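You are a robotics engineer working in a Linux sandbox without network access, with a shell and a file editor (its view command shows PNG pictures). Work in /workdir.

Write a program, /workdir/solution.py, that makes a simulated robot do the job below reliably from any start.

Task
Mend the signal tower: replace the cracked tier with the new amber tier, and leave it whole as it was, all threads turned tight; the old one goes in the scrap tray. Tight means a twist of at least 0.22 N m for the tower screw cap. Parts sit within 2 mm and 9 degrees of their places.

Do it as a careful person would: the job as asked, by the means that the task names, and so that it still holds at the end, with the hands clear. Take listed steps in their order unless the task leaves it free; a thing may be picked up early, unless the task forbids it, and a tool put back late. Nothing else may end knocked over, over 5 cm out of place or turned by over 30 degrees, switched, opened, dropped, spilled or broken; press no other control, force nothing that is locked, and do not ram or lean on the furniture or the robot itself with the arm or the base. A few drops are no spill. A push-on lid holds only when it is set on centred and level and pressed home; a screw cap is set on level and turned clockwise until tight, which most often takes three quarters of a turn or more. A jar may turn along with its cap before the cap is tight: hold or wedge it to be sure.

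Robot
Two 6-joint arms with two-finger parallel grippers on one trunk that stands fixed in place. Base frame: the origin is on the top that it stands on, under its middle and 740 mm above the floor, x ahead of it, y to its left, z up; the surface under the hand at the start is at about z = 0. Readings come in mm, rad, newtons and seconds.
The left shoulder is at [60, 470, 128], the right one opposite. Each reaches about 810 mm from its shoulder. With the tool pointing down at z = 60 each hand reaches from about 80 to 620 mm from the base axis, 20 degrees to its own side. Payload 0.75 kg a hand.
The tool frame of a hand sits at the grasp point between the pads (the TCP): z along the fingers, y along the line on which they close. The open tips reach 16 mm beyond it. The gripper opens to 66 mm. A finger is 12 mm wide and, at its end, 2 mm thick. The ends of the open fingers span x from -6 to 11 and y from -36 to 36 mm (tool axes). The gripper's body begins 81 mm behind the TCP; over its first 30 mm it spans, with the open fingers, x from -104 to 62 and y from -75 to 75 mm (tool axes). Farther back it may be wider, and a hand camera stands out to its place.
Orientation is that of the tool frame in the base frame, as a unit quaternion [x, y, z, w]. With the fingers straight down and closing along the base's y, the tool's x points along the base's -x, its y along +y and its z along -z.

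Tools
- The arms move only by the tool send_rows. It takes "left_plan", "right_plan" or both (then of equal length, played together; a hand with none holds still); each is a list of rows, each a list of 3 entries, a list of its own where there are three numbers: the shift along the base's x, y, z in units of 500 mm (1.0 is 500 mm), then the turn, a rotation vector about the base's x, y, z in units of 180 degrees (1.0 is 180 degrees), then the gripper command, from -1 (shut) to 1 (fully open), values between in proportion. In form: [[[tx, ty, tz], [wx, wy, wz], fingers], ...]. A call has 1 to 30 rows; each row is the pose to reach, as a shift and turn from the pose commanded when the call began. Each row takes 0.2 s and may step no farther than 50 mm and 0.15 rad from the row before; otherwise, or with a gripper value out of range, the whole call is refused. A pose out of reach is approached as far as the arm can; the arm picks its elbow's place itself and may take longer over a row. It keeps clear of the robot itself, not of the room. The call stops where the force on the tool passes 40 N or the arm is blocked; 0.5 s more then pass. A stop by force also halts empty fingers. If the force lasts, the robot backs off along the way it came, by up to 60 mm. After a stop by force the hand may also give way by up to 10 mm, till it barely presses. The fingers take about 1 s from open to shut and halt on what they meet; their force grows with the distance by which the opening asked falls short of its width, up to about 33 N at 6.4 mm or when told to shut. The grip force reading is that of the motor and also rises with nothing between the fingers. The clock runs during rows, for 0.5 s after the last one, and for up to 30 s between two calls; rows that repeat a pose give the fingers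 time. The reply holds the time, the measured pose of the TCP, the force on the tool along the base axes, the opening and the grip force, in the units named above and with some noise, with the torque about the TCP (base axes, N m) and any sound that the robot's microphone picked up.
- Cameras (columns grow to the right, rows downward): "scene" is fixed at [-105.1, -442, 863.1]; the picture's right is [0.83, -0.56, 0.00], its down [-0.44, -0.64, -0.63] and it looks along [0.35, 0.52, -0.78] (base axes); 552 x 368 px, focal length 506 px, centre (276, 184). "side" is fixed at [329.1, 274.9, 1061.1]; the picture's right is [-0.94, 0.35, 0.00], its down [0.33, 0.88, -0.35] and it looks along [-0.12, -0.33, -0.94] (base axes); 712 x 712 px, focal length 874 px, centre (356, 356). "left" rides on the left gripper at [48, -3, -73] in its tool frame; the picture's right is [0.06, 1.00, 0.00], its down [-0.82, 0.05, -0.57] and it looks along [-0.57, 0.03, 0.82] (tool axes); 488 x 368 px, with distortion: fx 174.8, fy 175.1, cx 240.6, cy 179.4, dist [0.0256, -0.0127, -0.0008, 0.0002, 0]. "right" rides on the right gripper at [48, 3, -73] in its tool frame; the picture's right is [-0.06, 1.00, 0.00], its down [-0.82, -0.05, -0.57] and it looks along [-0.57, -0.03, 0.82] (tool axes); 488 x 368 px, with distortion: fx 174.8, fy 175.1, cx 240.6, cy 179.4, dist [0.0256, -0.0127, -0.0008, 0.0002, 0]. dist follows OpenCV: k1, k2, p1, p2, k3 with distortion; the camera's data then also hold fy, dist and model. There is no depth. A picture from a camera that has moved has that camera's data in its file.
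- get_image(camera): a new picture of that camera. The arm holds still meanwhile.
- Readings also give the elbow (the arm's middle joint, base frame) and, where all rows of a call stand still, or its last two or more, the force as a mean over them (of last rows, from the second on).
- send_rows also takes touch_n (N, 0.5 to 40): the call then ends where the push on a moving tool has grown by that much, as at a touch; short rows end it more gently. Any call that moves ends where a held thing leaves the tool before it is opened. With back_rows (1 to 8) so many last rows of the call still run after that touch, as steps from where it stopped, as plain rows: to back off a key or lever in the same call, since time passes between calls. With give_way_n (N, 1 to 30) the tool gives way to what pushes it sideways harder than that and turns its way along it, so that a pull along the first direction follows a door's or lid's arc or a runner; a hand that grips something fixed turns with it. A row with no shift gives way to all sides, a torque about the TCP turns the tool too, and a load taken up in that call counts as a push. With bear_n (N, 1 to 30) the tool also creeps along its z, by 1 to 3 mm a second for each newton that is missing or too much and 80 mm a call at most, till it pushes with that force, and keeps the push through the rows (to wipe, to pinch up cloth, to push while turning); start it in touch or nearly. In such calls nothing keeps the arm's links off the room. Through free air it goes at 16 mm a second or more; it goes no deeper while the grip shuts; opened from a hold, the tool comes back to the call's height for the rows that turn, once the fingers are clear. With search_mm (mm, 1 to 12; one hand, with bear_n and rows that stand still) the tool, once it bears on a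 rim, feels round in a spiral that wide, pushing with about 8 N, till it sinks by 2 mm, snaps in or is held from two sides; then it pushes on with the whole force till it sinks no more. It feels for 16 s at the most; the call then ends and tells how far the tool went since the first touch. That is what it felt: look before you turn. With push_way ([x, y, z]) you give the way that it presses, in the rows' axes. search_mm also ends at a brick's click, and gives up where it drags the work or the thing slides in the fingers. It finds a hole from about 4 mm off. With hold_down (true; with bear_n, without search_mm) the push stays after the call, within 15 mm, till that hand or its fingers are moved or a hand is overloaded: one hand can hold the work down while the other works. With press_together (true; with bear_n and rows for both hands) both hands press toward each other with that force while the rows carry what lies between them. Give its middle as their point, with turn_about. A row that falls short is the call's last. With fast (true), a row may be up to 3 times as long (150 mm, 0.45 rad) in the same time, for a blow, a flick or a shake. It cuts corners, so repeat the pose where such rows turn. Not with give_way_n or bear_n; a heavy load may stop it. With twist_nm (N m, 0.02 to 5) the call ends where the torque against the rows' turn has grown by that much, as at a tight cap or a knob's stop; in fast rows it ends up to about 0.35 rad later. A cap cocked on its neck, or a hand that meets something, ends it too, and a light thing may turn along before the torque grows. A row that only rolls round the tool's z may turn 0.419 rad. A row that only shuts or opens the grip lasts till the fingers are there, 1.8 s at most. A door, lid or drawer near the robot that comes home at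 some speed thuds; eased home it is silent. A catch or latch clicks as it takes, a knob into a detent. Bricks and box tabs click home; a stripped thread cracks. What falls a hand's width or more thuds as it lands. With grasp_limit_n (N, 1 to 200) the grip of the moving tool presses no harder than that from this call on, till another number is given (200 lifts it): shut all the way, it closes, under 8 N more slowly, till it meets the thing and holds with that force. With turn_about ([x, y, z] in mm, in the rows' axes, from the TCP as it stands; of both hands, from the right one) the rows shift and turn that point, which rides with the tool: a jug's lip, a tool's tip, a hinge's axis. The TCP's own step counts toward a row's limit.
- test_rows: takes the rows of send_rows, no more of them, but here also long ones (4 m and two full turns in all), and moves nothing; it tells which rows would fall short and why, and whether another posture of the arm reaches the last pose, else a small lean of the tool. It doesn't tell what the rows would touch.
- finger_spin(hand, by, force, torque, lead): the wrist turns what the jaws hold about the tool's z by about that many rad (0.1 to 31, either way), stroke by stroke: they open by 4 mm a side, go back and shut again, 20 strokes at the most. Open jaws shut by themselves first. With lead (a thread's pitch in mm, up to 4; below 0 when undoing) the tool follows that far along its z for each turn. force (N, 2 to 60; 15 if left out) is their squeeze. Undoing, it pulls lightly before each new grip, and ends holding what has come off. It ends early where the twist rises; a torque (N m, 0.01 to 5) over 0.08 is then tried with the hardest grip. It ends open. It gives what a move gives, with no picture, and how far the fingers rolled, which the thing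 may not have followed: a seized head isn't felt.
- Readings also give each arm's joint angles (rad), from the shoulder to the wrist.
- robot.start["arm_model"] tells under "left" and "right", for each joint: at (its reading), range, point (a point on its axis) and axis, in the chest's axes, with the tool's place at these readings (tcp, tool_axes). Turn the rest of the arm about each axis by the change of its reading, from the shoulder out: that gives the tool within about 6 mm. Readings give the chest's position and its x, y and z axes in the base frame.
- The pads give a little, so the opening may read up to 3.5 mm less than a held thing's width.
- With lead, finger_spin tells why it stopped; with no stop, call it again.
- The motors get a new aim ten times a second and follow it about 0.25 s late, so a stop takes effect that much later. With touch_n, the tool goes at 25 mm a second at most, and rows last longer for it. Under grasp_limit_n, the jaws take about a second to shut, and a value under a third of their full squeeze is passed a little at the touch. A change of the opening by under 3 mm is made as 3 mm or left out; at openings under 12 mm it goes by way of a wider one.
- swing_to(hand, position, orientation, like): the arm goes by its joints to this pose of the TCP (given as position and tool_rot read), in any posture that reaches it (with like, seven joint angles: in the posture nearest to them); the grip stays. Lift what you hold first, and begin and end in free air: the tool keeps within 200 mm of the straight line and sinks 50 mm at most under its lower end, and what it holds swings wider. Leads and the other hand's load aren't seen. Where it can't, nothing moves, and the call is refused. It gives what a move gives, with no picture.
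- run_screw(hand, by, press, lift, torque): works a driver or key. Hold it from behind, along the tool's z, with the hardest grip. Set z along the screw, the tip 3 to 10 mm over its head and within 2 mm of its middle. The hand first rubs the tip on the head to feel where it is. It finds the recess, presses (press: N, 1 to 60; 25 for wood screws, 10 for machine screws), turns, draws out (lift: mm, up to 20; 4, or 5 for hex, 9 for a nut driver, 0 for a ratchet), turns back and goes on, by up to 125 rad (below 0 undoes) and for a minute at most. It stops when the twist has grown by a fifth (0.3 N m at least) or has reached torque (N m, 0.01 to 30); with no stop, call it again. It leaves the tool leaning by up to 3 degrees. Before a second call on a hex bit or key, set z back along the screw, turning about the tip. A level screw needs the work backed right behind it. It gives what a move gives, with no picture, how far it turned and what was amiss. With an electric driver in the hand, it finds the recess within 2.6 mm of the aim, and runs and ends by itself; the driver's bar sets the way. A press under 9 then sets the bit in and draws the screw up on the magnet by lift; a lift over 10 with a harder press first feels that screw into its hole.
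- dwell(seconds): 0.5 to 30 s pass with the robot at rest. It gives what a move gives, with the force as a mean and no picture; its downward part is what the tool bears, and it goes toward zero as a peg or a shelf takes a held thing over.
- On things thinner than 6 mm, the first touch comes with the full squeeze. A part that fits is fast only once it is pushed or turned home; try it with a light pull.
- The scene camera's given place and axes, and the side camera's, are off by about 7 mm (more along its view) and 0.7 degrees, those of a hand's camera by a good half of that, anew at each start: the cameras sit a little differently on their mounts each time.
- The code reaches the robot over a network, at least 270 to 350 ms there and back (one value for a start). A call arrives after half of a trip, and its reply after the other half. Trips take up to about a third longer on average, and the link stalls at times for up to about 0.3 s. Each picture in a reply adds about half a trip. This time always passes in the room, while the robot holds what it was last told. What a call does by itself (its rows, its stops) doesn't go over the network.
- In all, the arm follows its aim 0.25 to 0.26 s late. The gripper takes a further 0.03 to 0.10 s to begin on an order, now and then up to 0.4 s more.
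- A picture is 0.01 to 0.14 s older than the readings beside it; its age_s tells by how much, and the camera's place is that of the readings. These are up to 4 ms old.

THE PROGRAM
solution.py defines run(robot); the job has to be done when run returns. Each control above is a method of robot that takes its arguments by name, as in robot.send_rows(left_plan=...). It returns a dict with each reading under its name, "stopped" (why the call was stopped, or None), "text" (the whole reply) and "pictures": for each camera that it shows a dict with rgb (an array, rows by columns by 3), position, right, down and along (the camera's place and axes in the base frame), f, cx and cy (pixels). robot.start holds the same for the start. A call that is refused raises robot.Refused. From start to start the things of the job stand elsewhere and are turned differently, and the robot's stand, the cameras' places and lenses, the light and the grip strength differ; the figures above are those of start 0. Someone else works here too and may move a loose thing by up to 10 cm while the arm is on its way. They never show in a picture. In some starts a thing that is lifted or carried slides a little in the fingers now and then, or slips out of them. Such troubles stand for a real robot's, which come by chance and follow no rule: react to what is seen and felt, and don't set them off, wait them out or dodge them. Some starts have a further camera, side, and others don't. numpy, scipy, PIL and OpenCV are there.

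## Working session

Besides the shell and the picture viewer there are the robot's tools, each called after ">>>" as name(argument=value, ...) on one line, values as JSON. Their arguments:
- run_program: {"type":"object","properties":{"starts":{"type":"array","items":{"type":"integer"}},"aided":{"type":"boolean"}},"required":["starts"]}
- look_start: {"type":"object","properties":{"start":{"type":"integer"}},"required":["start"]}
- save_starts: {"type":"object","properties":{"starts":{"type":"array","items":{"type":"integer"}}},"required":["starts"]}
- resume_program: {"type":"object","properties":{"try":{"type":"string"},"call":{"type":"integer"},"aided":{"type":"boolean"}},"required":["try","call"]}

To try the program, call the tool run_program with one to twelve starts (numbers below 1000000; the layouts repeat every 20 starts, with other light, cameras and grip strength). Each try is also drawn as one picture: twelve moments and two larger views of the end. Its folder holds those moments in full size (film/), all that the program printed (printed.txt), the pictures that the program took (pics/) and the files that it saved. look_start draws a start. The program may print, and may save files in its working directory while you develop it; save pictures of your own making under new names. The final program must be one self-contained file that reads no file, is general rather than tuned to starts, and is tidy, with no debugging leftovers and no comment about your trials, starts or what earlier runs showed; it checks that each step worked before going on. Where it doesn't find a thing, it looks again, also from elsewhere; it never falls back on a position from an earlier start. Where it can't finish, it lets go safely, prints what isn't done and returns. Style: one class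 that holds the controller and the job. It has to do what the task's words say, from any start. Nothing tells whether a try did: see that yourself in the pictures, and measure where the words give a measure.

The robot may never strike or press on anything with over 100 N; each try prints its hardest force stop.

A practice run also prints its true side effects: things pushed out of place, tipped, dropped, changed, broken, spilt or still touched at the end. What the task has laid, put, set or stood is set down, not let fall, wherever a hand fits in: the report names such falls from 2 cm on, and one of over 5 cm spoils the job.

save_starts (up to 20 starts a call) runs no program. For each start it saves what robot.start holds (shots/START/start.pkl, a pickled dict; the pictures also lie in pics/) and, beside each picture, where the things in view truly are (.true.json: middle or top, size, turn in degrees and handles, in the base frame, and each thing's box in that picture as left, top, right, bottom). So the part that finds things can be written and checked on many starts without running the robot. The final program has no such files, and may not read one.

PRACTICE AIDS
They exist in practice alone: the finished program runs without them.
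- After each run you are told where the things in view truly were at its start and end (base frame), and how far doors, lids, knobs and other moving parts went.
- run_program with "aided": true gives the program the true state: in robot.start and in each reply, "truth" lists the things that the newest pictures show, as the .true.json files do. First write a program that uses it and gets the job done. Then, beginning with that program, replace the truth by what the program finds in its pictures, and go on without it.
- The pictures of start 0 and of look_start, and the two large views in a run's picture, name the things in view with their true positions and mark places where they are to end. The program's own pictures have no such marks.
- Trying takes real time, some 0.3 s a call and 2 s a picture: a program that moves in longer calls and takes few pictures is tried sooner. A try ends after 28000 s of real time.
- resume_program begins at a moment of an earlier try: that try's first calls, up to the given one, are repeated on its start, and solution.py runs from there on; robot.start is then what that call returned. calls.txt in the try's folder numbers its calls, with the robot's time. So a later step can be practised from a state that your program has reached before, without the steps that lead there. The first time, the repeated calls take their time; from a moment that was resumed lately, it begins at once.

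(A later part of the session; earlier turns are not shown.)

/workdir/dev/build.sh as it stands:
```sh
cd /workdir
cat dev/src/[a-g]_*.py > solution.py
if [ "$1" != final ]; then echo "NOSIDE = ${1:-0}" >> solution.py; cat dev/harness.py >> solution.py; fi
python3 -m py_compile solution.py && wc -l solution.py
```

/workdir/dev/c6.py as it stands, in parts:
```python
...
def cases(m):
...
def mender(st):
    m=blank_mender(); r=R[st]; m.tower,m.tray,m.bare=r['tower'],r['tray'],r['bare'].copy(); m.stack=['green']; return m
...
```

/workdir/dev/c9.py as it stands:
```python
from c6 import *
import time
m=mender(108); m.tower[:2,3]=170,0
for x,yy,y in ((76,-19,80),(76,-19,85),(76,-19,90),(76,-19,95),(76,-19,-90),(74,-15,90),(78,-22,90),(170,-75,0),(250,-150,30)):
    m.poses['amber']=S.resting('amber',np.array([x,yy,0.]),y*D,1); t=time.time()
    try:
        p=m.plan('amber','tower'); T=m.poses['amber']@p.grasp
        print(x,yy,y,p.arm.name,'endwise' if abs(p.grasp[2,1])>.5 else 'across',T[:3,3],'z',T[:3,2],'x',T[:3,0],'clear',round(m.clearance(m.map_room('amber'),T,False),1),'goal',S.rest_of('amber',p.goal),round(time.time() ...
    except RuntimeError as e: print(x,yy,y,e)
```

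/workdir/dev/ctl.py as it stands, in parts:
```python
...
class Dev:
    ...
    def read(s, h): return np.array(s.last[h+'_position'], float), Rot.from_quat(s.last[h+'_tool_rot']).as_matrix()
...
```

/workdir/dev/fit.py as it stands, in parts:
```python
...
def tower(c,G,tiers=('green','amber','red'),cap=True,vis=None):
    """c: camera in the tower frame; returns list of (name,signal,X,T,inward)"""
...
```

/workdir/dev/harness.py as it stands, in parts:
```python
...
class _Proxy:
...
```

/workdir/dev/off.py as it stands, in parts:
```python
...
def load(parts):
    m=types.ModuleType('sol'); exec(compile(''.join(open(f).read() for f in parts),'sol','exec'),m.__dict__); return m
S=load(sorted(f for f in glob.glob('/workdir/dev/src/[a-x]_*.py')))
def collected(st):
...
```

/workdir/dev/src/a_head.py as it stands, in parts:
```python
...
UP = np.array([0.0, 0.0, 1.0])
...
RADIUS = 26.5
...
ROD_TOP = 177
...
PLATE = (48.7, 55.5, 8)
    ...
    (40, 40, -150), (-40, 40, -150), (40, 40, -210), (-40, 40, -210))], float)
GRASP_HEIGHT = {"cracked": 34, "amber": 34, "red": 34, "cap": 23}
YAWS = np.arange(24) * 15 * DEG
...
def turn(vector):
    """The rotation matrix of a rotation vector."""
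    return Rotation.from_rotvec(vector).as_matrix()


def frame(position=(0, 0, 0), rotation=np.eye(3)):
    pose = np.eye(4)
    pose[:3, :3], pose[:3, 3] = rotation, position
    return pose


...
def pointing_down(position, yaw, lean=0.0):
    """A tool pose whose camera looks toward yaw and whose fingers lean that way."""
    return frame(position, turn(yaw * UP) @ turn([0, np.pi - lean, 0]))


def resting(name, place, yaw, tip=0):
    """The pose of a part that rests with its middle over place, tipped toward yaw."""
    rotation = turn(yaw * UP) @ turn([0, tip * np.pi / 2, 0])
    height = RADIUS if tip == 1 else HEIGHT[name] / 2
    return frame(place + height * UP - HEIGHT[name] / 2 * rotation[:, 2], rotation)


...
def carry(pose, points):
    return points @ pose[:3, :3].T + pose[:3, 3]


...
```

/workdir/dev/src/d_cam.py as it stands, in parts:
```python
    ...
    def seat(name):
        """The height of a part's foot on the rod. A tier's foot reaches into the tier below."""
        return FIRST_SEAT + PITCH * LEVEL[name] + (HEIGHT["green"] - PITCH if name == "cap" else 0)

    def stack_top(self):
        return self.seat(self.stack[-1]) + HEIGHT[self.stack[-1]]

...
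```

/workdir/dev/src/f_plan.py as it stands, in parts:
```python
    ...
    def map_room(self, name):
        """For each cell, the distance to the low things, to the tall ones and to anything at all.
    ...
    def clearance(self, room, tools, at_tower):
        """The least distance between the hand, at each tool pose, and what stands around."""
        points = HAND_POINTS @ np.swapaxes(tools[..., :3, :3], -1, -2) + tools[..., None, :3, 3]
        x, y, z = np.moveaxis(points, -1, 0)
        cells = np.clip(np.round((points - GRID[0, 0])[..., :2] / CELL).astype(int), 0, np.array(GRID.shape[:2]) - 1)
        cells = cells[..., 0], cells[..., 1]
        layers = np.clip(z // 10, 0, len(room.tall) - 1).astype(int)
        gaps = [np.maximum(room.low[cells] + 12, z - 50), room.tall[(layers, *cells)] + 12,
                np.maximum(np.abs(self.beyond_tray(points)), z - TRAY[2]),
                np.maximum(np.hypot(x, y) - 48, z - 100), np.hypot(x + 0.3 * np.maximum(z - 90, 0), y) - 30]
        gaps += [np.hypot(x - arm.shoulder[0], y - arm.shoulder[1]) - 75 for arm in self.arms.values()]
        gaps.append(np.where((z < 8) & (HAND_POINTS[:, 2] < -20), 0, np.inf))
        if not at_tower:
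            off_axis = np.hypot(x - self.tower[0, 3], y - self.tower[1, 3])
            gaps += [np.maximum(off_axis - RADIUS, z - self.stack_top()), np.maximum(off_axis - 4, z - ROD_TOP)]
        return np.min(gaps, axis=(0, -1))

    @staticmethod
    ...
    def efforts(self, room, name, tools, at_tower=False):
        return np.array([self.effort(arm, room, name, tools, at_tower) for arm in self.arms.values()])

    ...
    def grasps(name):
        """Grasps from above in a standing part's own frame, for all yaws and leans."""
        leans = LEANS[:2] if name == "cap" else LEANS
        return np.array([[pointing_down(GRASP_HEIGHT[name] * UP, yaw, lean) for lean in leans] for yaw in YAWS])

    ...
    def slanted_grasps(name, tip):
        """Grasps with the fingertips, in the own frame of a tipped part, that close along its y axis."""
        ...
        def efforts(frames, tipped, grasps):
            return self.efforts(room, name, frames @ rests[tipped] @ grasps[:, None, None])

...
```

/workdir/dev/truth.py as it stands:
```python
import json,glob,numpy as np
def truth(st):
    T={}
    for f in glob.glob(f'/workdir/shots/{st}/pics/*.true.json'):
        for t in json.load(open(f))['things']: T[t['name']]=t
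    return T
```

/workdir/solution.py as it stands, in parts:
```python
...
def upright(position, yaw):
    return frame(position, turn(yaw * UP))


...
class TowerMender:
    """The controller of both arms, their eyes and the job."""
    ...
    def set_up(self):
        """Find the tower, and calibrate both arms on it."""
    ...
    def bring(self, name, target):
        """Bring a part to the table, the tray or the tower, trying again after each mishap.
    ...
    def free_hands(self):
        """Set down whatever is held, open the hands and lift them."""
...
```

View /workdir/dev/a.png

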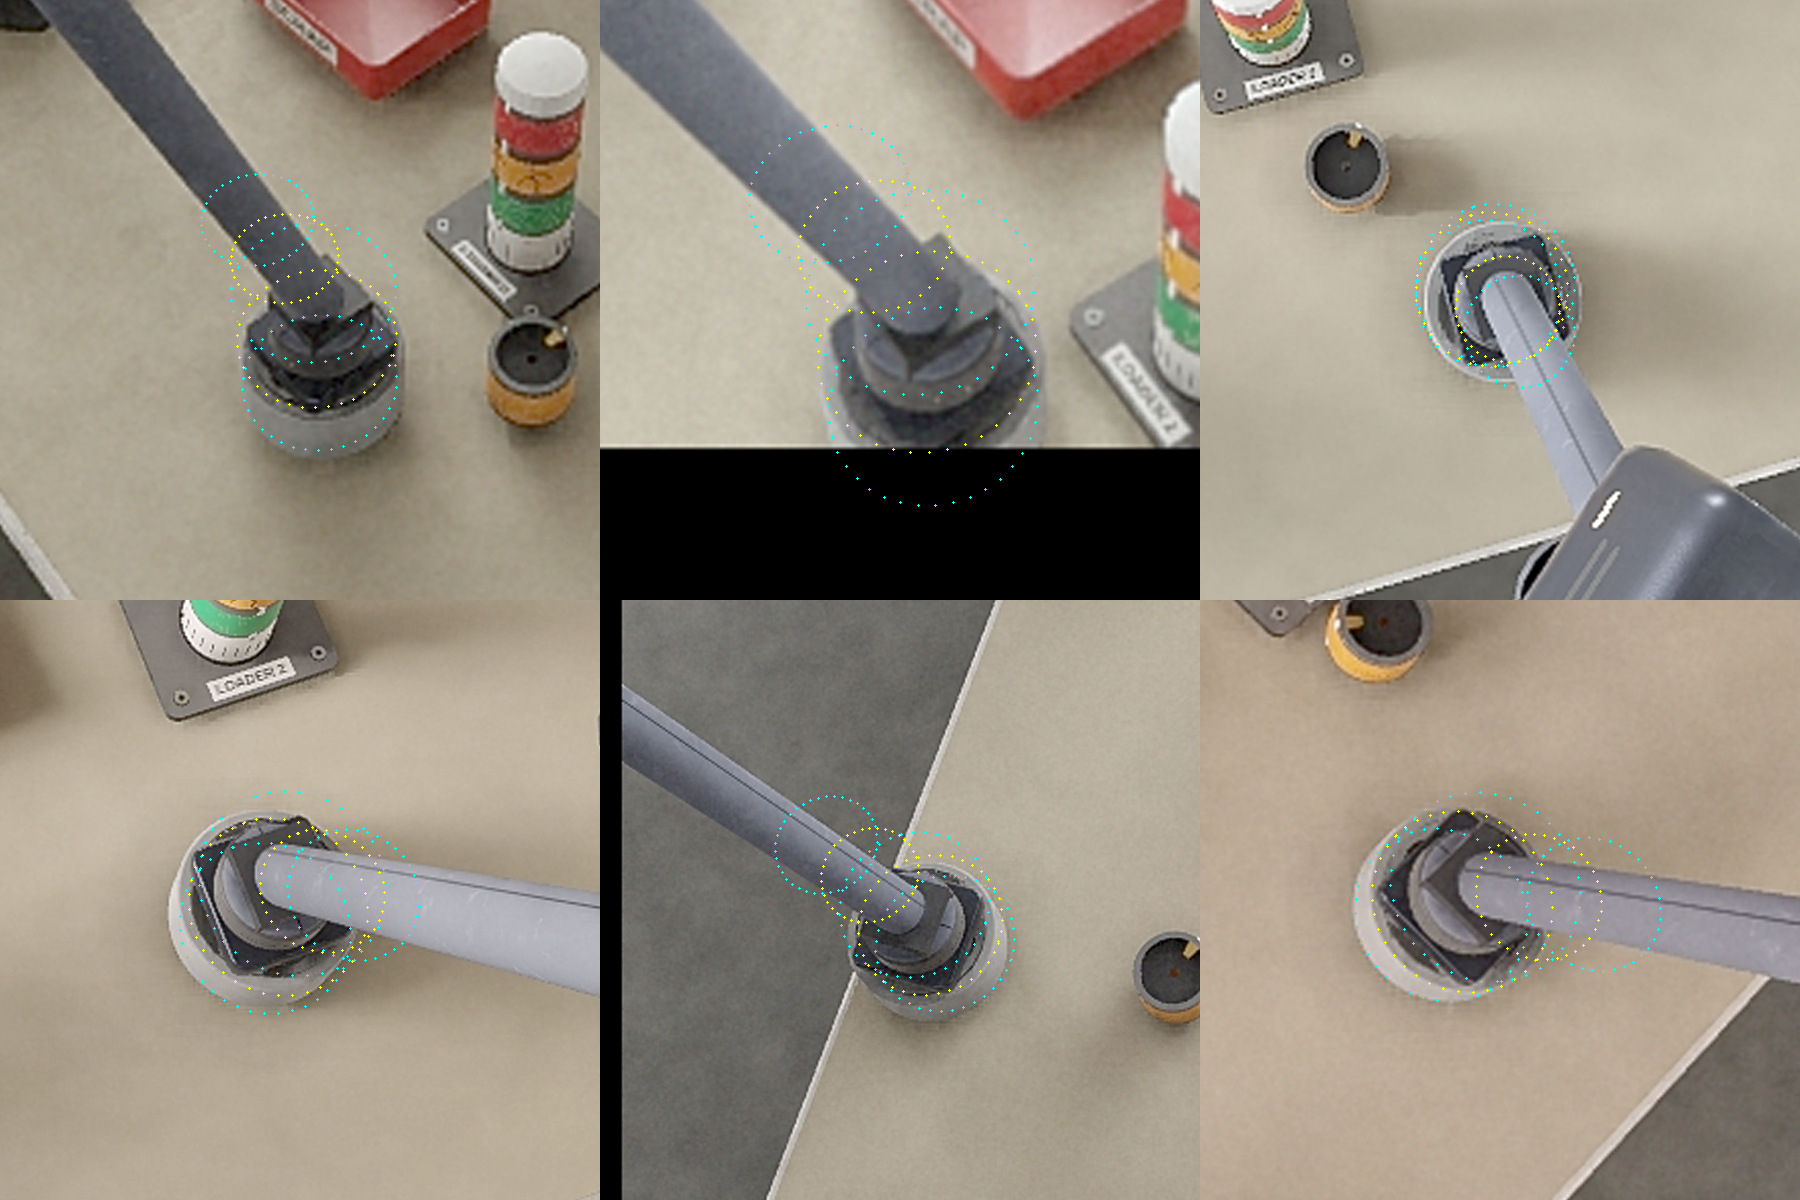

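```bash
cd /workdir && cp solution.py dev/final_032.py && python3 - <<'EOF'
import pickle,numpy as np
s=pickle.load(open('shots/3368/start.pkl','rb'))
def plain(o):
    if isinstance(o,dict): return {k:plain(v) for k,v in o.items()}
    return np.array(o).tolist()
open('dev/scen4.py','w').write(f'''

_MODEL = {plain(s['arm_model'])!r}
def run(robot):
    start = dict(robot.start); pics = {{}}
    for c in ('scene', 'side', 'left', 'right'):
        r = robot.get_image(camera=c); pics[c] = r['pictures'][c]; start.update(r)
    start['pictures'], start['arm_model'] = pics, _MODEL
    for k in ('chest position',): start.setdefault(k, {plain(s['chest position'])!r})
    P = _Proxy(robot); P.start = start
    m = TowerMender(P)
    try:
        m.stack = ['green']; m.find_tower = lambda views: upright((170, 0, 0), np.pi)
        m.set_up()
        m.poses['cracked'] = upright((220, 240, 4), 0); m.poses['amber'] = upright((96, -84, 0), 0); m.fallen = 'amber'
        m.bring('amber', 'tower'); m.free_hands()
    except Exception: traceback.print_exc(file=_OUT); print(traceback.format_exc()[-600:])
    print(f"calls {{_D['n']}} t {{_D.get('t')}}")
    pickle.dump((start, _REC), open('log.pkl', 'wb'))
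''')
EOF
bash dev/build.sh 0 && cat dev/scen4.py >> solution.py && python3 -m py_compile solution.py
```

```text
1730 solution.py
```

>>> resume_program(try="032_start3368", call=183, aided=true)

```text
start 3368: the program ran to its end; ended at 862 s after 231 calls; force stops 0; side effects: none; picture: runs/034_start3368/film.png
truly, at the start (base frame, mm): green tier middle [170.0, 0.0, 65.0], turned -90.0 degrees; amber tier middle [96.0, -84.0, 23.0], turned 91.0 degrees; red tier middle [170.0, 0.0, 145.0], turned -90.0 degrees; tower screw cap middle [170.0, 0.0, 177.0], turned -90.0 degrees; cracked tier middle [170.0, 0.0, 105.0], turned -90.0 degrees; scrap top [220.0, 240.0, 4.0], turned -87.0 degrees; scrap tray middle [220.0, 240.0, 20.0], turned -87.0 degrees; blue tier middle [210.0, -300.0, 23.0], turned -120.0 degrees; signal tower leaflet middle [471.0, 309.0, 133.0], turned -86.0 degrees; purple tier middle [280.0, -225.0, 23.0], turned -20.0 degrees
truly, at the end (base frame, mm): green tier middle [170.0, 0.0, 65.0], turned -90.0 degrees; amber tier middle [170.0, 0.0, 105.0], turned -89.0 degrees; red tier middle [194.0, -156.0, 23.0], turned 136.0 degrees; tower screw cap middle [334.0, -19.0, 9.0], turned -78.0 degrees; cracked tier middle [218.0, 234.0, 27.0], turned 51.0 degrees; scrap top [220.0, 240.0, 4.0], turned -87.0 degrees; blue tier middle [210.0, -300.0, 23.0], turned -120.0 degrees; scrap tray middle [220.0, 240.0, 20.0], turned -87.0 degrees; purple tier middle [280.0, -225.0, 23.0], turned -20.0 degrees; signal tower leaflet middle [471.0, 309.0, 133.0], turned -86.0 degrees
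Trying again: the amber part slipped out of the fingers.
Trying again: the right arm fell short of its aim.
Trying again: the right arm fell short of its aim.
Trying again: the right arm fell short of its aim.
calls 227 t 862.0
```

```bash
cd /workdir && cp dev/final_032.py solution.py; grep -v -E "register|anchor|looks_right|find_tray" runs/034_start3368/out.txt | sed -n '/> bring/,$p' | cut -c1-215 | head -150
```

```text
> bring amber tower #22 t412
  > survey  #22 t412
     move #23 r [ 226.4 -339.2  332.9] h74 l22.0 s0.712 F[-4.7  0.2 -6.1] Tz-0.10 w66.0 miss[ 3.6 -0.8 -2.9][-0.1  0.8  0.1]
   search_table amber [ 84. -24.   0.] 0.60
   locate amber table [ 84. -24.   0.] yaw0.0 tilt0.0 TRUE [76.0, -19.0] z-11.0 key-94 tilt90
  > inspect right amber #28 t418
     move #29 r [107.9 -30.1 238. ] h90 l23.7 s0.871 F[ -2.7 -10.4  -5.4] Tz-0.12 w66.0 miss[ 0.3 -0.3  0. ][ 0.4  0.2 -0.6]
     move #30 r [110.8 -31.4 136.9] h98 l23.8 s0.787 F[0.6 2.3 3.2] Tz0.07 w66.0 miss[-2.6  1.   0.1][-0.   0.2 -0.1]
     key_yaw 52.0
    inspect [86.5  6.3 26.5] yaw-93.8 tilt90.0 TRUE [76.0, -19.0] z-11.0 key-94 tilt90 tower [178.3  -1.4]
   plan amber right -> table [ 394.  -117.8   26.5] yaw-75.0 tilt90.0 from [ 93.8 -20.6  46.5] yaw156.2 tilt162.0
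  > inspect right amber #31 t438
     move #32 r [111.  -32.5 233.9] h91 l23.7 s0.864 F[-1.8 -5.6 -5.4] Tz-0.09 w66.0 miss[-0.3  1.1  4.1][ 0.4 -0.   0.2]
     move #34 r [ 72.6  -7.  241.8] h-106 l18.0 s0.884 F[-0.3 -5.  -1.7] Tz0.05 w66.0 miss[-1.7 -3.5 -3.8][-0.7  0.4  0.1]
     move #35 r [ 70.2  -8.4 103.1] h-98 l18.1 s0.776 F[1.3 2.2 3.2] Tz0.04 w66.0 miss[ 0.7 -2.1  1.3][-0.4  0.  -0. ]
     key_yaw 142.0
    inspect [87.4  5.7 26.4] yaw-93.8 tilt90.0 TRUE [76.0, -19.0] z-11.0 key-94 tilt90 tower [178.3  -1.4]
  > take right amber #36 t459
     move #37 r [ 95.4 -18.5  89.6] h-94 l17.9 s0.761 F[1.7 9.7 0.7] Tz0.07 w66.0 miss[-0.7 -2.6 -1.2][-0.   0.1  0.2]
     move #38 r [ 96.3 -23.7  44.1] h-90 l18.2 s0.733 F[-1.1  2.2  3.7] Tz0.08 w66.0 miss[-1.6  2.6  2.3][-0.1 -0.1 -0.3]
     settle #39 r [ 95.  -20.9  47.3] h-92 l17.9 s0.737 F[-0.8 -5.7 -1.4] Tz-0.08 w66.0 miss[-0.3 -0.3 -0.9][-0.1  0.1  0.2]
     grip #40 -1 r [ 95.  -19.6  48.5] h-92 l18.0 s0.738 F[1.  0.9 0. ] Tz0.04 w43.9
    # 41 send_rows {} t469.2 STOP stopped in row 5 (right hand): the held thing left the tool; the commanded pose is now the measured one | right joints allow a turn about the tool's z of: [1.396, -4.712] stopped in
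    EXC RuntimeError('the amber part slipped out of the fingers')
  > free_hands  #42 t470
     grip #43 1 r [ 96.  -22.  146.2] h-97 l17.9 s0.795 F[ 0.1 -0.6 -1.4] Tz-0.04 w66.0
     move #44 r [ 95.  -24.4 238.9] h-103 l17.8 s0.871 F[-2.5 -8.4 -5.1] Tz-0.01 w66.0 miss[ 1.   2.3 -0.9][ 0.4 -0.1  0.1]
     move #45 r [ 224.5 -341.3  334.3] h75 l22.2 s0.711 F[-0.8  1.2 -5.6] Tz-0.10 w66.0 miss[ 5.5  1.3 -4.3][-0.3  1.1  0.3]
  > survey  #46 t481
   search_table amber [104.  12.   0.] 0.66
   locate amber table [104.  12.   0.] yaw0.0 tilt0.0 TRUE [90.0, 19.0] z-11.0 key-116 tilt90
  > inspect right amber #50 t481
     move #51 r [ 82.4  -2.3 236.6] h-57 l0.3 s0.926 F[ -0.4 -12.3  -4.6] Tz0.03 w66.0 miss[-0.1  1.8  1.4][ 0.2 -0.1 -0.4]
     move #52 r [ 82.1  -2.2 136.5] h-57 l0.4 s0.848 F[-0.3  1.4  3.8] Tz0.01 w66.0 miss[0.2 1.7 0.5][ 0.4  0.1 -0.1]
    inspect [92.  -1.7 26. ] yaw64.3 tilt90.0 TRUE [90.0, 19.0] z-11.0 key-116 tilt90 tower [179.9  -0.8]
   plan amber right -> table [ 102.2 -186.    26.5] yaw165.0 tilt90.0 from [108.2  17.3  47.2] yaw164.3 tilt171.0
  > inspect right amber #53 t499
     move #54 r [ 79.3  -0.4 237.4] h-58 l0.4 s0.930 F[ -1.3 -13.8  -6.5] Tz-0.04 w66.0 miss[ 2.9 -1.8  0.6][-0.   0.1  0.2]
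     move #55 r [ 87.4  23.5 237. ] h-101 l9.1 s0.952 F[ -2.2 -14.7  -7.5] Tz0.00 w66.0 miss[-3.3  0.5  1. ][ 0.3 -0.2  0.3]
     move #56 r [ 83.6  24.4 104.6] h-97 l9.0 s0.857 F[0.6 2.8 3.1] Tz0.04 w66.0 miss[ 0.6 -0.3  0.6][ 0.   0.  -0.4]
     key_yaw 67.0
    inspect [91.7 -2.1 26.6] yaw64.0 tilt90.0 TRUE [90.0, 19.0] z-11.0 key-116 tilt90 tower [179.9  -0.8]
  > take right amber #57 t515
     move #58 r [109.2  16.2  88.3] h-94 l8.9 s0.842 F[0.8 9.4 0.6] Tz-0.01 w66.0 miss[-1.2  0.6  1.6][ 0.4 -0.   0.2]
    EXC RuntimeError('the right arm fell short of its aim')
  > free_hands  #59 t520
     move #60 r [110.4  22.5 240.3] h-98 l9.9 s0.937 F[ -2.1 -13.7  -8. ] Tz-0.04 w66.0 miss[ 2.4  1.4 -2.3][-0.3 -0.1 -0.2]
     move #61 r [ 227.6 -340.   335. ] h75 l22.2 s0.714 F[-0.5  1.3 -5.4] Tz-0.10 w66.0 miss[ 2.4 -0.  -5. ][-0.4  1.2 -0.3]
  > survey  #62 t529
   search_table amber [104.  12.   0.] 0.68
   locate amber table [93.9 -8.7 26.5] yaw64.0 tilt90.0 TRUE [90.0, 19.0] z-11.0 key-116 tilt90
   plan amber right -> table [ 102.2 -186.    26.5] yaw165.0 tilt90.0 from [110.2  10.2  47.8] yaw164.0 tilt171.0
  > inspect right amber #66 t529
     move #67 r [ 85.7  19.3 235.4] h-101 l9.0 s0.944 F[ -1.4 -14.9  -7. ] Tz-0.03 w66.0 miss[ 0.4 -2.2  2.6][ 0.1 -0.  -0.1]
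     move #68 r [ 88.   14.8 105.6] h-97 l9.1 s0.842 F[0.  2.4 3.2] Tz0.00 w66.0 miss[-1.9  2.3  0.2][ 0.  -0.1  0.2]
     key_yaw 86.3
    inspect [92.4 -2.1 26.7] yaw64.1 tilt90.0 TRUE [90.0, 19.0] z-11.0 key-116 tilt90 tower [180.5  -0.9]
  > take right amber #69 t550
     move #70 r [110.2  15.5  87.5] h-94 l8.9 s0.839 F[-0.5  3.1  3.5] Tz0.01 w66.0 miss[-1.6  1.4  2.5][0.1 0.1 0.3]
    EXC RuntimeError('the right arm fell short of its aim')
  > free_hands  #71 t555
     move #72 r [109.4  21.2 235.7] h-100 l9.1 s0.938 F[ -2.  -13.2  -6.9] Tz-0.02 w66.0 miss[4.  1.5 2.3][ 0.3  0.  -0.4]
     move #73 r [ 227.7 -340.9  334.1] h75 l22.0 s0.713 F[ 0.5  1.1 -5.5] Tz-0.13 w66.0 miss[ 2.3  0.9 -4.1][-0.1  0.9 -0. ]
  > survey  #74 t564
   search_table amber [104.  12.   0.] 0.68
   locate amber table [94.  -8.7 26.5] yaw64.1 tilt90.0 TRUE [90.0, 19.0] z-11.0 key-116 tilt90
   plan amber right -> table [ 102.2 -186.    26.5] yaw165.0 tilt90.0 from [110.2  10.2  47.8] yaw164.1 tilt171.0
  > inspect right amber #78 t564
     move #79 r [ 84.5  16.6 235. ] h-101 l9.0 s0.942 F[ -1.1 -14.3  -7. ] Tz0.01 w66.0 miss[1.6 0.5 3. ][ 0.6 -0.1  0.1]
     move #80 r [ 86.2  16.9 102. ] h-97 l8.8 s0.846 F[0.2 2.  3.2] Tz0.04 w66.0 miss[-0.   0.2  3.8][ 0.5  0.1 -0. ]
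     key_yaw 158.0
    inspect [92.1 -2.5 26.5] yaw64.1 tilt90.0 TRUE [90.0, 19.0] z-11.0 key-116 tilt90 tower [180.2  -1. ]
  > take right amber #81 t585
     move #82 r [108.4  16.9  86.6] h-94 l9.4 s0.842 F[0.6 3.5 3.5] Tz0.02 w66.0 miss[-0.1 -0.5  3.2][ 0.2 -0.4  0.1]
    EXC RuntimeError('the right arm fell short of its aim')
  > free_hands  #83 t589
     move #84 r [113.1  26.5 238.1] h-98 l8.9 s0.946 F[ -2.  -14.2  -7.2] Tz0.01 w66.0 miss[ 2.1 -1.6 -0.1][ 0.1  0.1 -0.6]
     move #85 r [ 228.6 -342.1  334.2] h75 l21.9 s0.715 F[-0.4  1.7 -4.9] Tz-0.14 w66.0 miss[ 1.4  2.1 -4.2][ 0.   0.7 -0.1]
  > survey  #86 t598
   search_table amber [104.  12.   0.] 0.68
   locate amber table [93.9 -8.7 26.5] yaw64.1 tilt90.0 TRUE [90.0, 19.0] z-11.0 key-116 tilt90
   plan amber right -> table [ 363.7 -123.7   26.5] yaw-45.0 tilt90.0 from [104.4  11.7  48.7] yaw-35.9 tilt171.0
  > inspect right amber #90 t598
     move #91 r [125.1  -2.7 234.3] h65 l9.1 s0.905 F[ -1.6 -12.8  -5.5] Tz-0.09 w66.0 miss[-0.5 -0.3  3.7][-0.3  0.1  0. ]
     move #92 r [122.7  -3.2 105.9] h68 l9.0 s0.809 F[0.7 2.1 2.6] Tz0.03 w66.0 miss[1.9 0.3 0.8][ 0.3 -0.3  0.1]
    inspect [91.8 -1.8 26.9] yaw63.9 tilt90.0 TRUE [90.0, 19.0] z-11.0 key-116 tilt90 tower [180.2  -0.8]
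  > take right amber #93 t618
     move #94 r [102.6  23.6  92.6] h65 l9.3 s0.833 F[ -1.  -10.1  -1. ] Tz0.03 w66.0 miss[-0.3 -5.  -1.5][-0.5 -0.  -0.2]
     move #95 r [102.3  21.1  50.7] h66 l9.4 s0.808 F[0.2 3.5 4.1] Tz0.05 w66.0 miss[-0.  -2.6 -1.6][-0.8  0.1 -0.2]
     settle #96 r [102.4  18.7  48.2] h66 l9.3 s0.805 F[0.7 4.6 1.5] Tz0.00 w66.0 miss[-0.1 -0.2  0.8][-0.4 -0.   0.2]
     grip #97 -1 r [102.3  17.7  48.1] h66 l9.2 s0.806 F[0.5 0.7 3.2] Tz0.02 w43.5
     move #98 r [ 97.8  19.9 237.6] h60 l9.5 s0.933 F[ -1.5 -13.7  -7. ] Tz0.02 w43.5 miss[ 4.5 -2.2  0.4][-0.2 -0.2 -0.1]
     check_held False grip [ 6.5 21.9 20.5] -> [ 87.3   0.4 216.4] yaw64.0 tilt89.9 TRUE [89.0, 20.0] z178.0 key-126 tilt90
  > put_on_table right #99 t629
     move #100 r [ 419.6 -114.3  239.1] h-10 l3.9 s0.960 F[-10.6 -11.5  -7.5] Tz0.04 w43.5 miss[-0.1  1.6 -1.1][ 0.2 -0.4  0.2]
     check_held False grip [ 6.5 21.9 20.5] -> [402.7 -98.9 218.6] yaw-45.2 tilt91.6 TRUE [406.0, -114.0] z179.0 key125 tilt90
    > stand right #101 t634
       move #102 r [ 381.4 -138.8  230.4] h-12 l8.0 s0.871 F[9.5 8.7 3. ] Tz-0.03 w43.5 miss[-2.6 -1.2  7.6][ 0.8 -1.   0.3]
       move #103 r [ 377.9 -139.9   92.4] h-13 l9.4 s0.752 F[2.4 1.1 3.9] Tz-0.05 w43.5 miss[ 0.9 -0.1  0.3][ 0.2  0.4 -0.2]
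       check_held False grip [ 6.5 21.9 20.5] -> [ 362.9 -123.8   71.1] yaw-44.8 tilt89.6 TRUE [366.0, -139.0] z31.0 key126 tilt89
       move #105 r [ 378.2 -140.7   76.2] h-13 l9.3 s0.743 F[0.5 2.1 2.6] Tz0.03 w43.5 miss[0.6 0.6 1.5][-0.1  0.  -0.3]
       feel #122 r [ 381.5 -137.    49.5] h-14 l10.3 s0.732 F[ 1.6  0.3 11.3] Tz0.04 w43.2 miss[ -2.6  -3.1 -10.8][-0.6  0.9  0.2] left 10.8 drag 2.6
       grip #123 1 r [ 380.3 -138.    42.7] h-14 l9.4 s0.732 F[1.8 0.9 2.7] Tz-0.02 w66.0
       move #124 r [ 383.2 -137.5  231.6] h-12 l8.9 s0.871 F[-4.7 -4.7 -5.3] Tz-0.01 w66.0 miss[-2.9 -0.5  6.4][ 0.4 -0.4 -0.1]
  > survey  #124 t670
     move #125 r [ 227.9 -340.3  331.7] h75 l22.1 s0.711 F[4.4 2.8 4.7] Tz-0.13 w66.0 miss[ 2.1  0.3 -1.7][-0.1  0.1  0. ]
   search_table amber [ 364. -148.    0.] 0.69
   locate amber table [ 347.8 -131.7   26.5] yaw-45.2 tilt90.0 TRUE [363.0, -141.0] z-9.0 key125 tilt90
   plan amber right -> table [  80. -140.    0.] yaw15.0 tilt0.0 from [ 371.5 -155.6   36.4] yaw-45.2 tilt135.0
  > inspect right amber #130 t674
     move #131 r [ 389.2 -174.9  233.2] h105 l44.9 s0.881 F[-10.3  -4.1  -4.4] Tz-0.17 w66.0 miss[-0.1  1.6  4.8][ 0.6 -0.4 -0.4]
     move #132 r [ 388.5 -171.9   92.3] h121 l44.8 s0.797 F[0.5 1.3 2.7] Tz0.04 w66.0 miss[ 0.7 -1.4  2.1][0.1 0.2 0.1]
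    inspect [ 362.4 -125.5   30.6] yaw-55.5 tilt90.0 TRUE [363.0, -141.0] z-9.0 key125 tilt90 tower [180.3  -0.7]
   plan amber right -> table [  80. -140.    0.] yaw15.0 tilt0.0 from [ 381.5 -153.2   40.5] yaw-55.5 tilt135.0
  > inspect right amber #133 t693
     move #134 r [ 396.  -174.3   90.7] h117 l45.4 s0.771 F[10.2  4.7 -1.5] Tz0.17 w66.0 miss[-0.3  0.5  7.8][ 0.2 -1.  -0.2]
    inspect [ 362.5 -125.6   30.3] yaw-55.7 tilt90.0 TRUE [363.0, -141.0] z-9.0 key125 tilt90 tower [180.3  -0.7]
  > take right amber #135 t702
     move #136 r [ 382.7 -152.3   81. ] h116 l44.9 s0.759 F[ 9.3  3.2 -2.2] Tz0.18 w66.0 miss[-1.3 -1.1  1.2][ 0.2 -0.1  0. ]
     move #137 r [ 379.6 -154.    36.2] h121 l45.0 s0.743 F[1.7 1.2 3. ] Tz0.16 w66.0 miss[1.9 0.6 4. ][ 0.5 -0.8  0.3]
     settle #143 r [ 381.5 -153.8   39. ] h121 l44.8 s0.743 F[ 7.2  3.4 -3.9] Tz-0.03 w66.0 miss[-0.   0.3  1.2][0.1 0.2 0.2]
     grip #144 -1 r [ 381.5 -154.1   39.6] h121 l44.6 s0.743 F[2.8 2.2 0.2] Tz-0.06 w52.7
     move #145 r [ 381.  -153.2  237.5] h97 l44.5 s0.847 F[ 0.2  0.8 -4.6] Tz-0.09 w52.7 miss[ 0.6 -0.9  2. ][ 0.2 -0.2 -0. ]
     check_held False grip [-17.8  -0.2  30.7] -> [ 361.9 -124.7  228.1] yaw-55.7 tilt89.9 TRUE [364.0, -140.0] z187.0 key129 tilt88
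  > put_on_table right #146 t720
     move #147 r [  33.9 -152.9  241.5] h100 l0.4 s0.735 F[ 0.9 -7.2 -6.6] Tz0.01 w52.7 miss[-0.2  0.3 -2.1][-0.4  0.1  0. ]
     check_held False grip [-17.8  -0.2  30.7] -> [  16.7 -157.2  210.8] yaw15.2 tilt45.2 TRUE [24.0, -152.0] z184.0 key-103 tilt40
    > stand right #148 t724
       move #149 r [  72.2 -144.6  237.5] h77 l44.9 s0.663 F[0.7 0.5 3.2] Tz0.14 w52.7 miss[-1.1  1.8  2. ][ 0.5 -0.4 -0.2]
       move #150 r [  68.4 -141.4   77.2] h53 l45.2 s0.543 F[-2.   2.4  1.9] Tz-0.15 w52.7 miss[ 2.6 -1.3  2. ][-0.2 -0.3 -0.3]
       check_held False grip [-17.8  -0.2  30.7] -> [  77.2 -138.5   43. ] yaw15.3 tilt0.4 TRUE [69.0, -137.0] z38.0 key-97 tilt5
       move #152 r [  72.1 -144.3   62.7] h50 l45.5 s0.532 F[-1.6  1.3  2.8] Tz-0.09 w52.7 miss[-1.1  1.5  1.5][ 0.   0.1 -0.3]
       feel #167 r [  73.7 -142.8   37. ] h46 l45.9 s0.525 F[-0.4 -2.2 11.9] Tz0.00 w52.7 miss[ -2.7   0.1 -11.8][-0.1  0.5 -0.3] left 11.8 drag 2.8
       grip #168 1 r [  73.5 -143.3   34. ] h45 l45.8 s0.525 F[-0.7  1.7  3.8] Tz-0.04 w65.6
       move #169 r [  74.1 -145.   240. ] h77 l45.2 s0.662 F[ 0.1  1.1 -4.3] Tz0.07 w65.6 miss[-0.6  1.7 -2. ][-0.4 -0.7  0. ]
  > survey  #169 t758
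     move #170 r [ 230.6 -340.3  332.1] h75 l21.9 s0.714 F[-4.7 -0.2 -6.9] Tz-0.10 w65.6 miss[-0.6  0.3 -2.1][ 0.   0.2 -0.2]
   search_table amber [  84. -140.    0.] 0.93
   locate amber table [  84. -140.    0.] yaw15.3 tilt0.0 TRUE [75.0, -137.0] z0.0 key-95 tilt0
   plan amber right -> tower [181.2  -1.2  82. ] yaw-179.6 tilt0.0 from [  84. -140.   34.] yaw-179.7 tilt180.0
  > inspect right amber #175 t764
     move #176 r [  58.5 -140.3  235.6] h-90 l0.4 s0.745 F[ 0.6 -7.2 -4.5] Tz0.03 w65.6 miss[0.5 0.1 2.4][ 0.2  0.4 -0.1]
     move #177 r [  60.4 -139.2   92.8] h-90 l0.2 s0.611 F[0.1 1.4 4.4] Tz-0.03 w65.6 miss[-1.4 -1.  -0.8][ 0.2  0.  -0. ]
     key_yaw -110.0
    inspect [  86.4 -138.6    1. ] yaw-94.8 tilt0.0 TRUE [75.0, -137.0] z0.0 key-95 tilt0 tower [181.2  -1.2]
   plan amber right -> tower [181.2  -1.2  82. ] yaw-179.6 tilt0.0 from [  86.4 -138.6   35. ] yaw-4.8 tilt180.0
  > inspect right amber #178 t778
     move #179 r [  59.2 -139.7  238.7] h-90 l0.4 s0.748 F[ 0.1 -0.2 -5.6] Tz0.02 w65.6 miss[ 1.2  0.5 -0.7][-0.2 -0.4 -0.1]
     move #181 r [ 112.6 -139.8  239.8] h94 l0.6 s0.752 F[-1.1 -4.5 -1.7] Tz-0.03 w65.6 miss[-1.3 -0.9 -1.8][-0.4  0.4  0.1]
     move #182 r [ 109.7 -142.6   92.9] h94 l0.1 s0.610 F[0.5 1.3 3. ] Tz0.01 w65.6 miss[1.6 1.9 0.1][ 0.  -0.1 -0. ]
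```

View /workdir/runs/034_start3368/film.png

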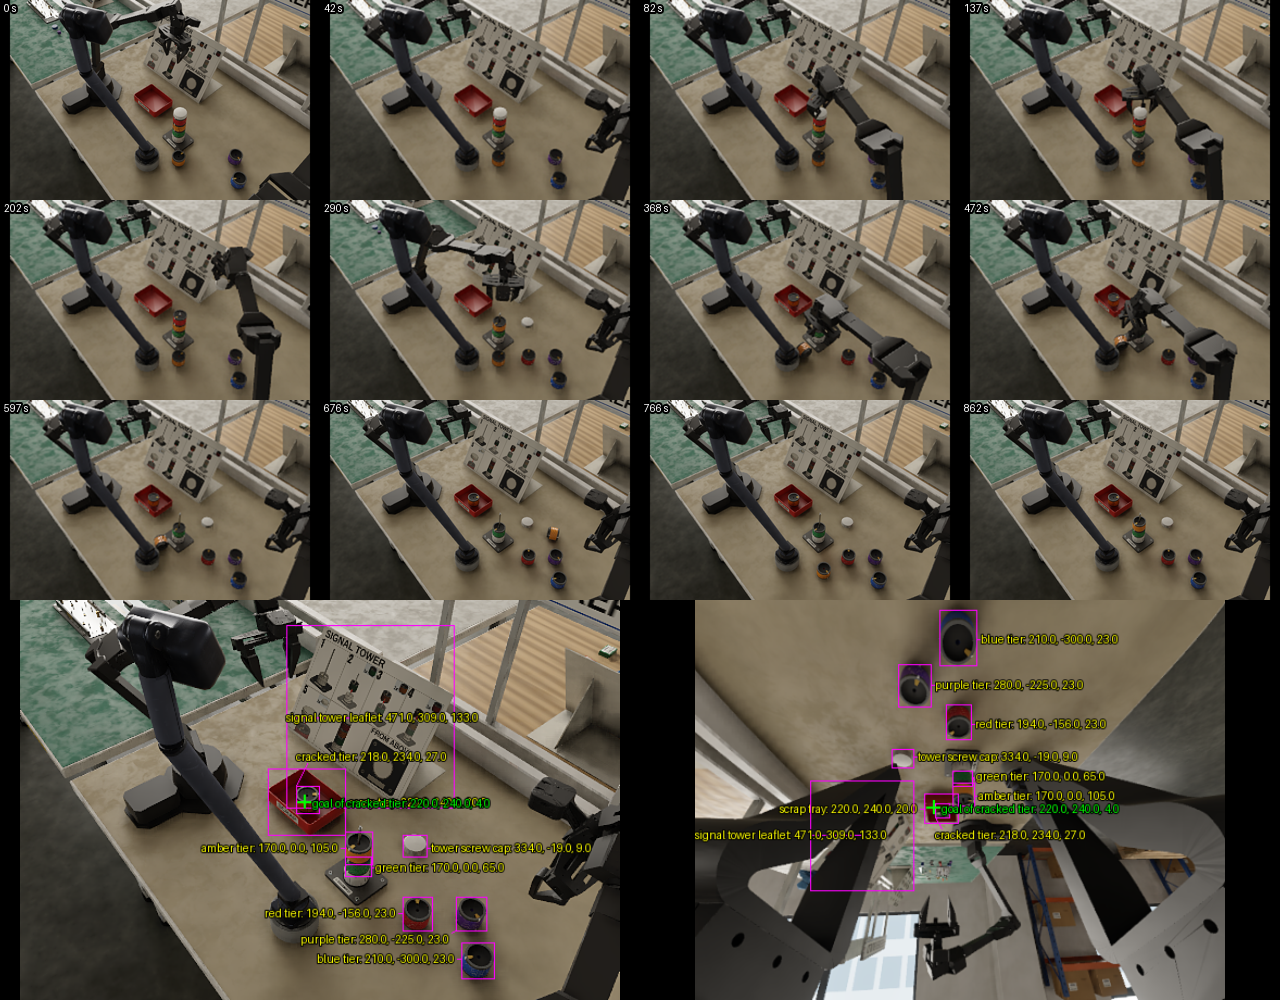

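```bash
cd /workdir/dev && cat > c22.py <<'EOF'
from off import *
start,rec=pickle.load(open('/workdir/runs/034_start3368/log.pkl','rb'))
for i in (38,41,58,59,70,71,82,83):
    k,kw,r=rec[i-1]; print(i,k,r['right_position'],r['right_contact_force'],r['right_wrist_torque'],r['right_grip_width'],r['stopped'])
D=np.pi/180
for name,T,tw in (('first',S.pointing_down((95,-21,47),156.2*D,18*D),(178.3,-1.4)),('short',S.pointing_down((108.2,17.3,47.2),164.3*D,9*D),(180,-1))):
    for z in (177,150,120,88): print(name,z,S.carry(np.linalg.inv(T),np.array([*tw,z])))
EOF
python3 c22.py
```

```text
38 send_rows [91.6, -29.9, 41.6] [-1.1, 2.2, 3.7] [-0.17, -0.07, 0.08] 66.0 None
41 send_rows [91.6, -26.9, 143.3] [0.0, -2.5, -1.8] [0.2, 0.02, -0.05] 0.0 stopped in row 5 (right hand): the held thing left the tool; the commanded pose is now the measured one
58 send_rows [103.9, 8.7, 85.0] [0.8, 9.4, 0.6] [-0.18, -0.03, -0.01] 66.0 None
59 send_rows [107.3, 16.3, 72.0] [2.6, 5.2, 32.8] [-0.36, -1.95, -0.41] 66.0 None
70 send_rows [104.2, 8.0, 84.2] [-0.5, 3.1, 3.5] [-0.18, -0.02, 0.01] 66.0 None
71 send_rows [107.3, 15.3, 72.0] [-0.2, -4.2, 35.5] [0.66, -2.53, -1.07] 66.0 None
82 send_rows [102.7, 9.8, 83.5] [0.6, 3.5, 3.5] [-0.19, 0.02, 0.02] 66.0 None
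83 send_rows [109.3, 17.7, 71.1] [1.2, 6.4, 34.9] [-0.51, -2.27, -0.34] 66.0 None
first 177 [  24.79  -51.55 -144.75]
first 150 [  33.13  -51.55 -119.07]
first 120 [ 42.41 -51.55 -90.54]
first 88 [ 52.29 -51.55 -60.1 ]
short 177 [  52.86   -1.81 -139.79]
short 150 [  57.08   -1.81 -113.12]
short 120 [ 61.77  -1.81 -83.49]
short 88 [ 66.78  -1.81 -51.89]
```

```bash
cd /workdir/dev && (python3 c4.py 1 > /tmp/before.txt 2>&1; tail -3 /tmp/before.txt | cut -c1-260) && python3 - <<'EOF'
def rep(f,a,b):
    s=open(f).read(); assert s.count(a)==1,(f,a,s.count(a)); open(f,'w').write(s.replace(a,b))
rep('src/a_head.py','GRASP_HEIGHT = {','''HAND_BOXES = np.array([[(-30, -77, -111), (30, 77, -81)], [(-110, -25, -140), (0, 25, -81)],
                       [(30, -20, -95), (70, 20, -58)], [(-40, -40, -210), (40, 40, -111)]], float)
GRASP_HEIGHT = {''')
rep('src/f_plan.py','''        if not at_tower:
            off_axis = np.hypot(x - self.tower[0, 3], y - self.tower[1, 3])
            gaps += [np.maximum(off_axis - RADIUS, z - self.stack_top()), np.maximum(off_axis - 4, z - ROD_TOP)]
        return np.min(gaps, axis=(0, -1))
''','''        if at_tower:
            return np.min(gaps, axis=(0, -1))
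        off_axis = np.hypot(x - self.tower[0, 3], y - self.tower[1, 3])
        gaps += [np.maximum(off_axis - RADIUS, z - self.stack_top()), np.maximum(off_axis - 4, z - ROD_TOP)]
        return np.minimum(np.min(gaps, axis=(0, -1)), self.rod_clearance(tools))

    def rod_clearance(self, tools):
        """The distance between the hand's body and the rod, which is thin enough to pass between its points."""
        rod = self.tower[:3, 3] + np.arange(ROD_TOP, self.seat("amber"), -15)[:, None] * UP
        rod = (rod - tools[..., None, :3, 3]) @ tools[..., :3, :3]
        return np.min([np.linalg.norm(rod - np.clip(rod, *box), axis=-1) for box in HAND_BOXES], axis=(0, -1)) - 4
''')
EOF
python3 c9.py; python3 c8.py | cut -c1-200
```

```text
    m.tower=m.find_tower(V); e0=np.degrees(S.wrap(S.bearing(m.tower[:3,0])-np.pi))
                                           ^^^^^^
AttributeError: module 'sol' has no attribute 'wrap'
76 -19 80 right endwise [ 85.07 -22.3   46.5 ] z [-0.29  0.11 -0.95] x [-0.89  0.33  0.31] clear 6.0 goal (array([320., -80.,   0.]), np.float64(1.5707963267948963), 1) 9.3
76 -19 85 no arm can take the amber part where it has come to rest
76 -19 90 right endwise [ 85.07 -22.3   46.5 ] z [-0.29  0.11 -0.95] x [-0.89  0.33  0.31] clear 6.0 goal (array([ 180., -160.,    0.]), np.float64(2.8797932657906435), 1) 8.5
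76 -19 95 no arm can take the amber part where it has come to rest
76 -19 -90 right endwise [ 85.07 -22.3   46.5 ] z [-0.29  0.11 -0.95] x [-0.89  0.33  0.31] clear 6.0 goal (array([320., -80.,   0.]), np.float64(-0.5235987755982994), 1) 7.9
74 -15 90 no arm can take the amber part where it has come to rest
78 -22 90 no arm can take the amber part where it has come to rest
170 -75 0 right endwise [173.59 -84.87  46.06] z [-0.2   0.55 -0.81] x [ 0.28 -0.76 -0.59] clear 35.6 goal (array([340., -20.,   0.]), np.float64(-0.5235987755982994), 1) 6.3
250 -150 30 right across [ 262.9  -142.55   32.16] z [-0.61 -0.35 -0.71] x [-0.61 -0.35  0.71] clear 16.0 goal (array([340.,   0.,  -0.]), np.float64(1.5707963267948966), 0) 7.9
100 [220. -46.] eeeeeeeeeeeeeeee.e..e..e..e.
103 [128. -49.] eeXXXXXXXXeeeeeeXXee..e..ee
105 [316.  52.] eeeeeeeeeeeeeeee.e..ee.e..e.
108 [176.  -1.] eeeeeXXXXXXeeeee.X..e..e..e.
111 [166. -49.] eeeeXXXXXeeeeeeeXXe.e..e..ee
114 [323.  53.] eeeeeeeeeeeeeeee.e..ee.X..e.
117 [167.  52.] eeeeeeeXXXXXXeeeeXXee..e..e.
119 [175. -97.] eeeeXXXeeeeeeeeeeee.e..e..ee
['plain', 'sk12', 'sk20', 'fine', 'fine30', 'deep'] {'pole': array([ 78.,  84., 100., 100., 103.,  97., 115., 128.]), 'plate': array([85., 86., 88., 87., 92., 86., 94., 95.])}
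80 {'plain': (np.float64(inf), np.float64(-4.0)), 'sk12': (np.float64(inf), np.float64(-0.8)), 'sk20': (np.float64(inf), np.float64(-4.0)), 'fine': (np.float64(inf), np.float64(1.4)), 'fine30': (np.fl
85 {'plain': (np.float64(inf), np.float64(-4.0)), 'sk12': (np.float64(inf), np.float64(1.0)), 'sk20': (np.float64(inf), np.float64(-3.4)), 'fine': (np.float64(inf), np.float64(6.6)), 'fine30': (np.flo
90 {'plain': (np.float64(inf), np.float64(-4.0)), 'sk12': (np.float64(inf), np.float64(-4.0)), 'sk20': (np.float64(inf), np.float64(0.8)), 'fine': (np.float64(inf), np.float64(6.0)), 'fine30': (np.flo
95 {'plain': (np.float64(inf), np.float64(-4.0)), 'sk12': (np.float64(inf), np.float64(-4.0)), 'sk20': (np.float64(inf), np.float64(-1.5)), 'fine': (np.float64(inf), np.float64(-1.1)), 'fine30': (np.f
```

```bash
cd /workdir/dev && python3 c4.py 1 > /tmp/after.txt 2>&1; diff <(sed 's/ [0-9]*s$//' /tmp/before.txt) <(sed 's/ [0-9]*s$//' /tmp/after.txt) | cut -c1-330; wc -l /tmp/before.txt /tmp/after.txt; grep -c FAIL /tmp/after.txt
```

```text
  5 /tmp/before.txt
  5 /tmp/after.txt
 10 total
0
```

```bash
cd /workdir/dev && sed -i 's/e0=np.degrees(S.wrap(S.bearing(m.tower\[:3,0\])-np.pi))/e0=np.degrees(S.bearing(-m.tower[:3,0]))/' c4.py && sed -i "s#glob.glob('/workdir/dev/src/\[a-x\]_\*.py')#glob.glob('/workdir/dev/'+__import__('os').environ.get('SRC','src')+'/[a-x]_*.py')#" off.py && nproc && (SRC=src_032 python3 c4.py 1 > /tmp/before.txt 2>&1 & python3 c4.py 1 > /tmp/after.txt 2>&1; wait); diff <(sed 's/ [0-9]*s$//' /tmp/before.txt) <(sed 's/ [0-9]*s$//' /tmp/after.txt) | cut -c1-330; wc -l /tmp/before.txt /tmp/after.txt; grep -c FAIL /tmp/after.txt; tail -1 /tmp/before.txt | tail -c 20;  tail -1 /tmp/after.txt | tail -c 20
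```

```text
2
  22 /tmp/before.txt
  22 /tmp/after.txt
  44 total
0
 r h-3>-42 lnan 19s
 r h-3>-42 lnan 19s
```

```bash
cd /workdir/dev && cat > c23.py <<'EOF'
from c6 import *
import collections,itertools
def endwise(skews,slants,rolls=(0,),depth=22):
    inv=np.linalg.inv(S.resting('amber',np.zeros(3),0,1))
    return np.array([inv@S.pointing_down(S.RADIUS*S.UP,(f+k)*D,s*D)@S.frame((0,0,0),S.turn([r*D,0,0]))@S.frame((-3,0,-depth)) for f,k,s,r in itertools.product((90,-90),skews,slants,rolls)])
fam={'now':endwise(range(-20,21,10),range(-45,46,9)),'fine':endwise(range(-24,25,4),range(-48,49,4)),'roll':endwise(range(-24,25,6),range(-48,49,6),(-10,0,10)),
 'high':endwise(range(-24,25,4),range(-48,49,4),depth=27)}
tot=collections.defaultdict(lambda:np.zeros(len(fam)+4))
for st in R:
    m=mender(st); l1=''
    for kind,p,yaw in cases(m):
        if kind=='tray' or p[0]<20 or np.all(np.abs(S.carry(np.linalg.inv(m.tower),p)[:2])<np.array(S.PLATE[:2])+18): continue
        m.poses['amber']=S.resting('amber',p,yaw,1); room=m.map_room('amber')
        a=np.isfinite(m.efforts(room,'amber',m.poses['amber']@m.slanted_grasps('amber',1)).min())
        r=[a or np.isfinite(m.efforts(room,'amber',m.poses['amber']@g).min()) for g in fam.values()]
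        peer=[np.isfinite(m.efforts(room,'amber',S.upright(p+h*S.UP,0)@m.grasps('amber')).min()) for h in (45,60,75)]
        tot[kind]+=r+peer+[1]; l1+='.' if a else ('e' if r[1] else 'X')
    print(st,m.tower[:2,3].round(),l1)
print(list(fam),dict(tot))
m=mender(108); m.tower[:2,3]=170,0
for y in (80,86,90,95):
    m.poses['amber']=S.resting('amber',np.array([76,-19,0.]),y*D,1); room=m.map_room('amber')
    print(y,{k:(float(round(m.efforts(room,'amber',m.poses['amber']@g).min(),1)),float(round(m.clearance(room,m.poses['amber']@g,False).max(),1))) for k,g in fam.items()})
m.tower[:2,3]=180.2,-.8; print('worked',m.rod_clearance(S.pointing_down((102.4,18.7,48.2),(180-35.9)*D,9*D)),m.rod_clearance(S.pointing_down((102.4,18.7,48.2),(180-35.9)*D,-9*D)))
EOF
python3 c23.py
```

```text
100 [220. -46.] eeeeeeeeeeeeeeee.e..e..e..e.
103 [128. -49.] eeXXeeeeeeXeee..e..ee
105 [316.  52.] eeeeeeeeeeeeeeee.e..ee.e..e.
108 [176.  -1.] eeeeeeXXXXeeeeee.X..e..e..e.
111 [166. -49.] eeeeeXXXeeeeeeeeeXe.e..e..ee
114 [323.  53.] eeeeeeeeeeeeeeee.e..ee.e..e.
117 [167.  52.] eeeeeeeeXXXeeeeeeXeee..e..e.
119 [175. -97.] eeeeeXeeeeeeeeeeeee.e..e..ee
['now', 'fine', 'roll', 'high'] {'pole': array([104., 109., 118., 109., 115., 120., 122., 122.]), 'plate': array([88., 91., 94., 91., 94., 94., 95., 95.])}
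80 {'now': (11.6, 6.0), 'fine': (12.2, 7.8), 'roll': (8.1, 10.7), 'high': (10.9, 9.4)}
86 {'now': (inf, 3.1), 'fine': (11.5, 7.5), 'roll': (8.1, 10.7), 'high': (11.5, 8.6)}
90 {'now': (11.6, 6.0), 'fine': (11.5, 7.5), 'roll': (9.0, 10.7), 'high': (11.5, 8.6)}
95 {'now': (inf, 2.4), 'fine': (inf, 6.8), 'roll': (9.5, 11.9), 'high': (inf, 6.8)}
worked 5.8239573653513865 13.433152256004913
```

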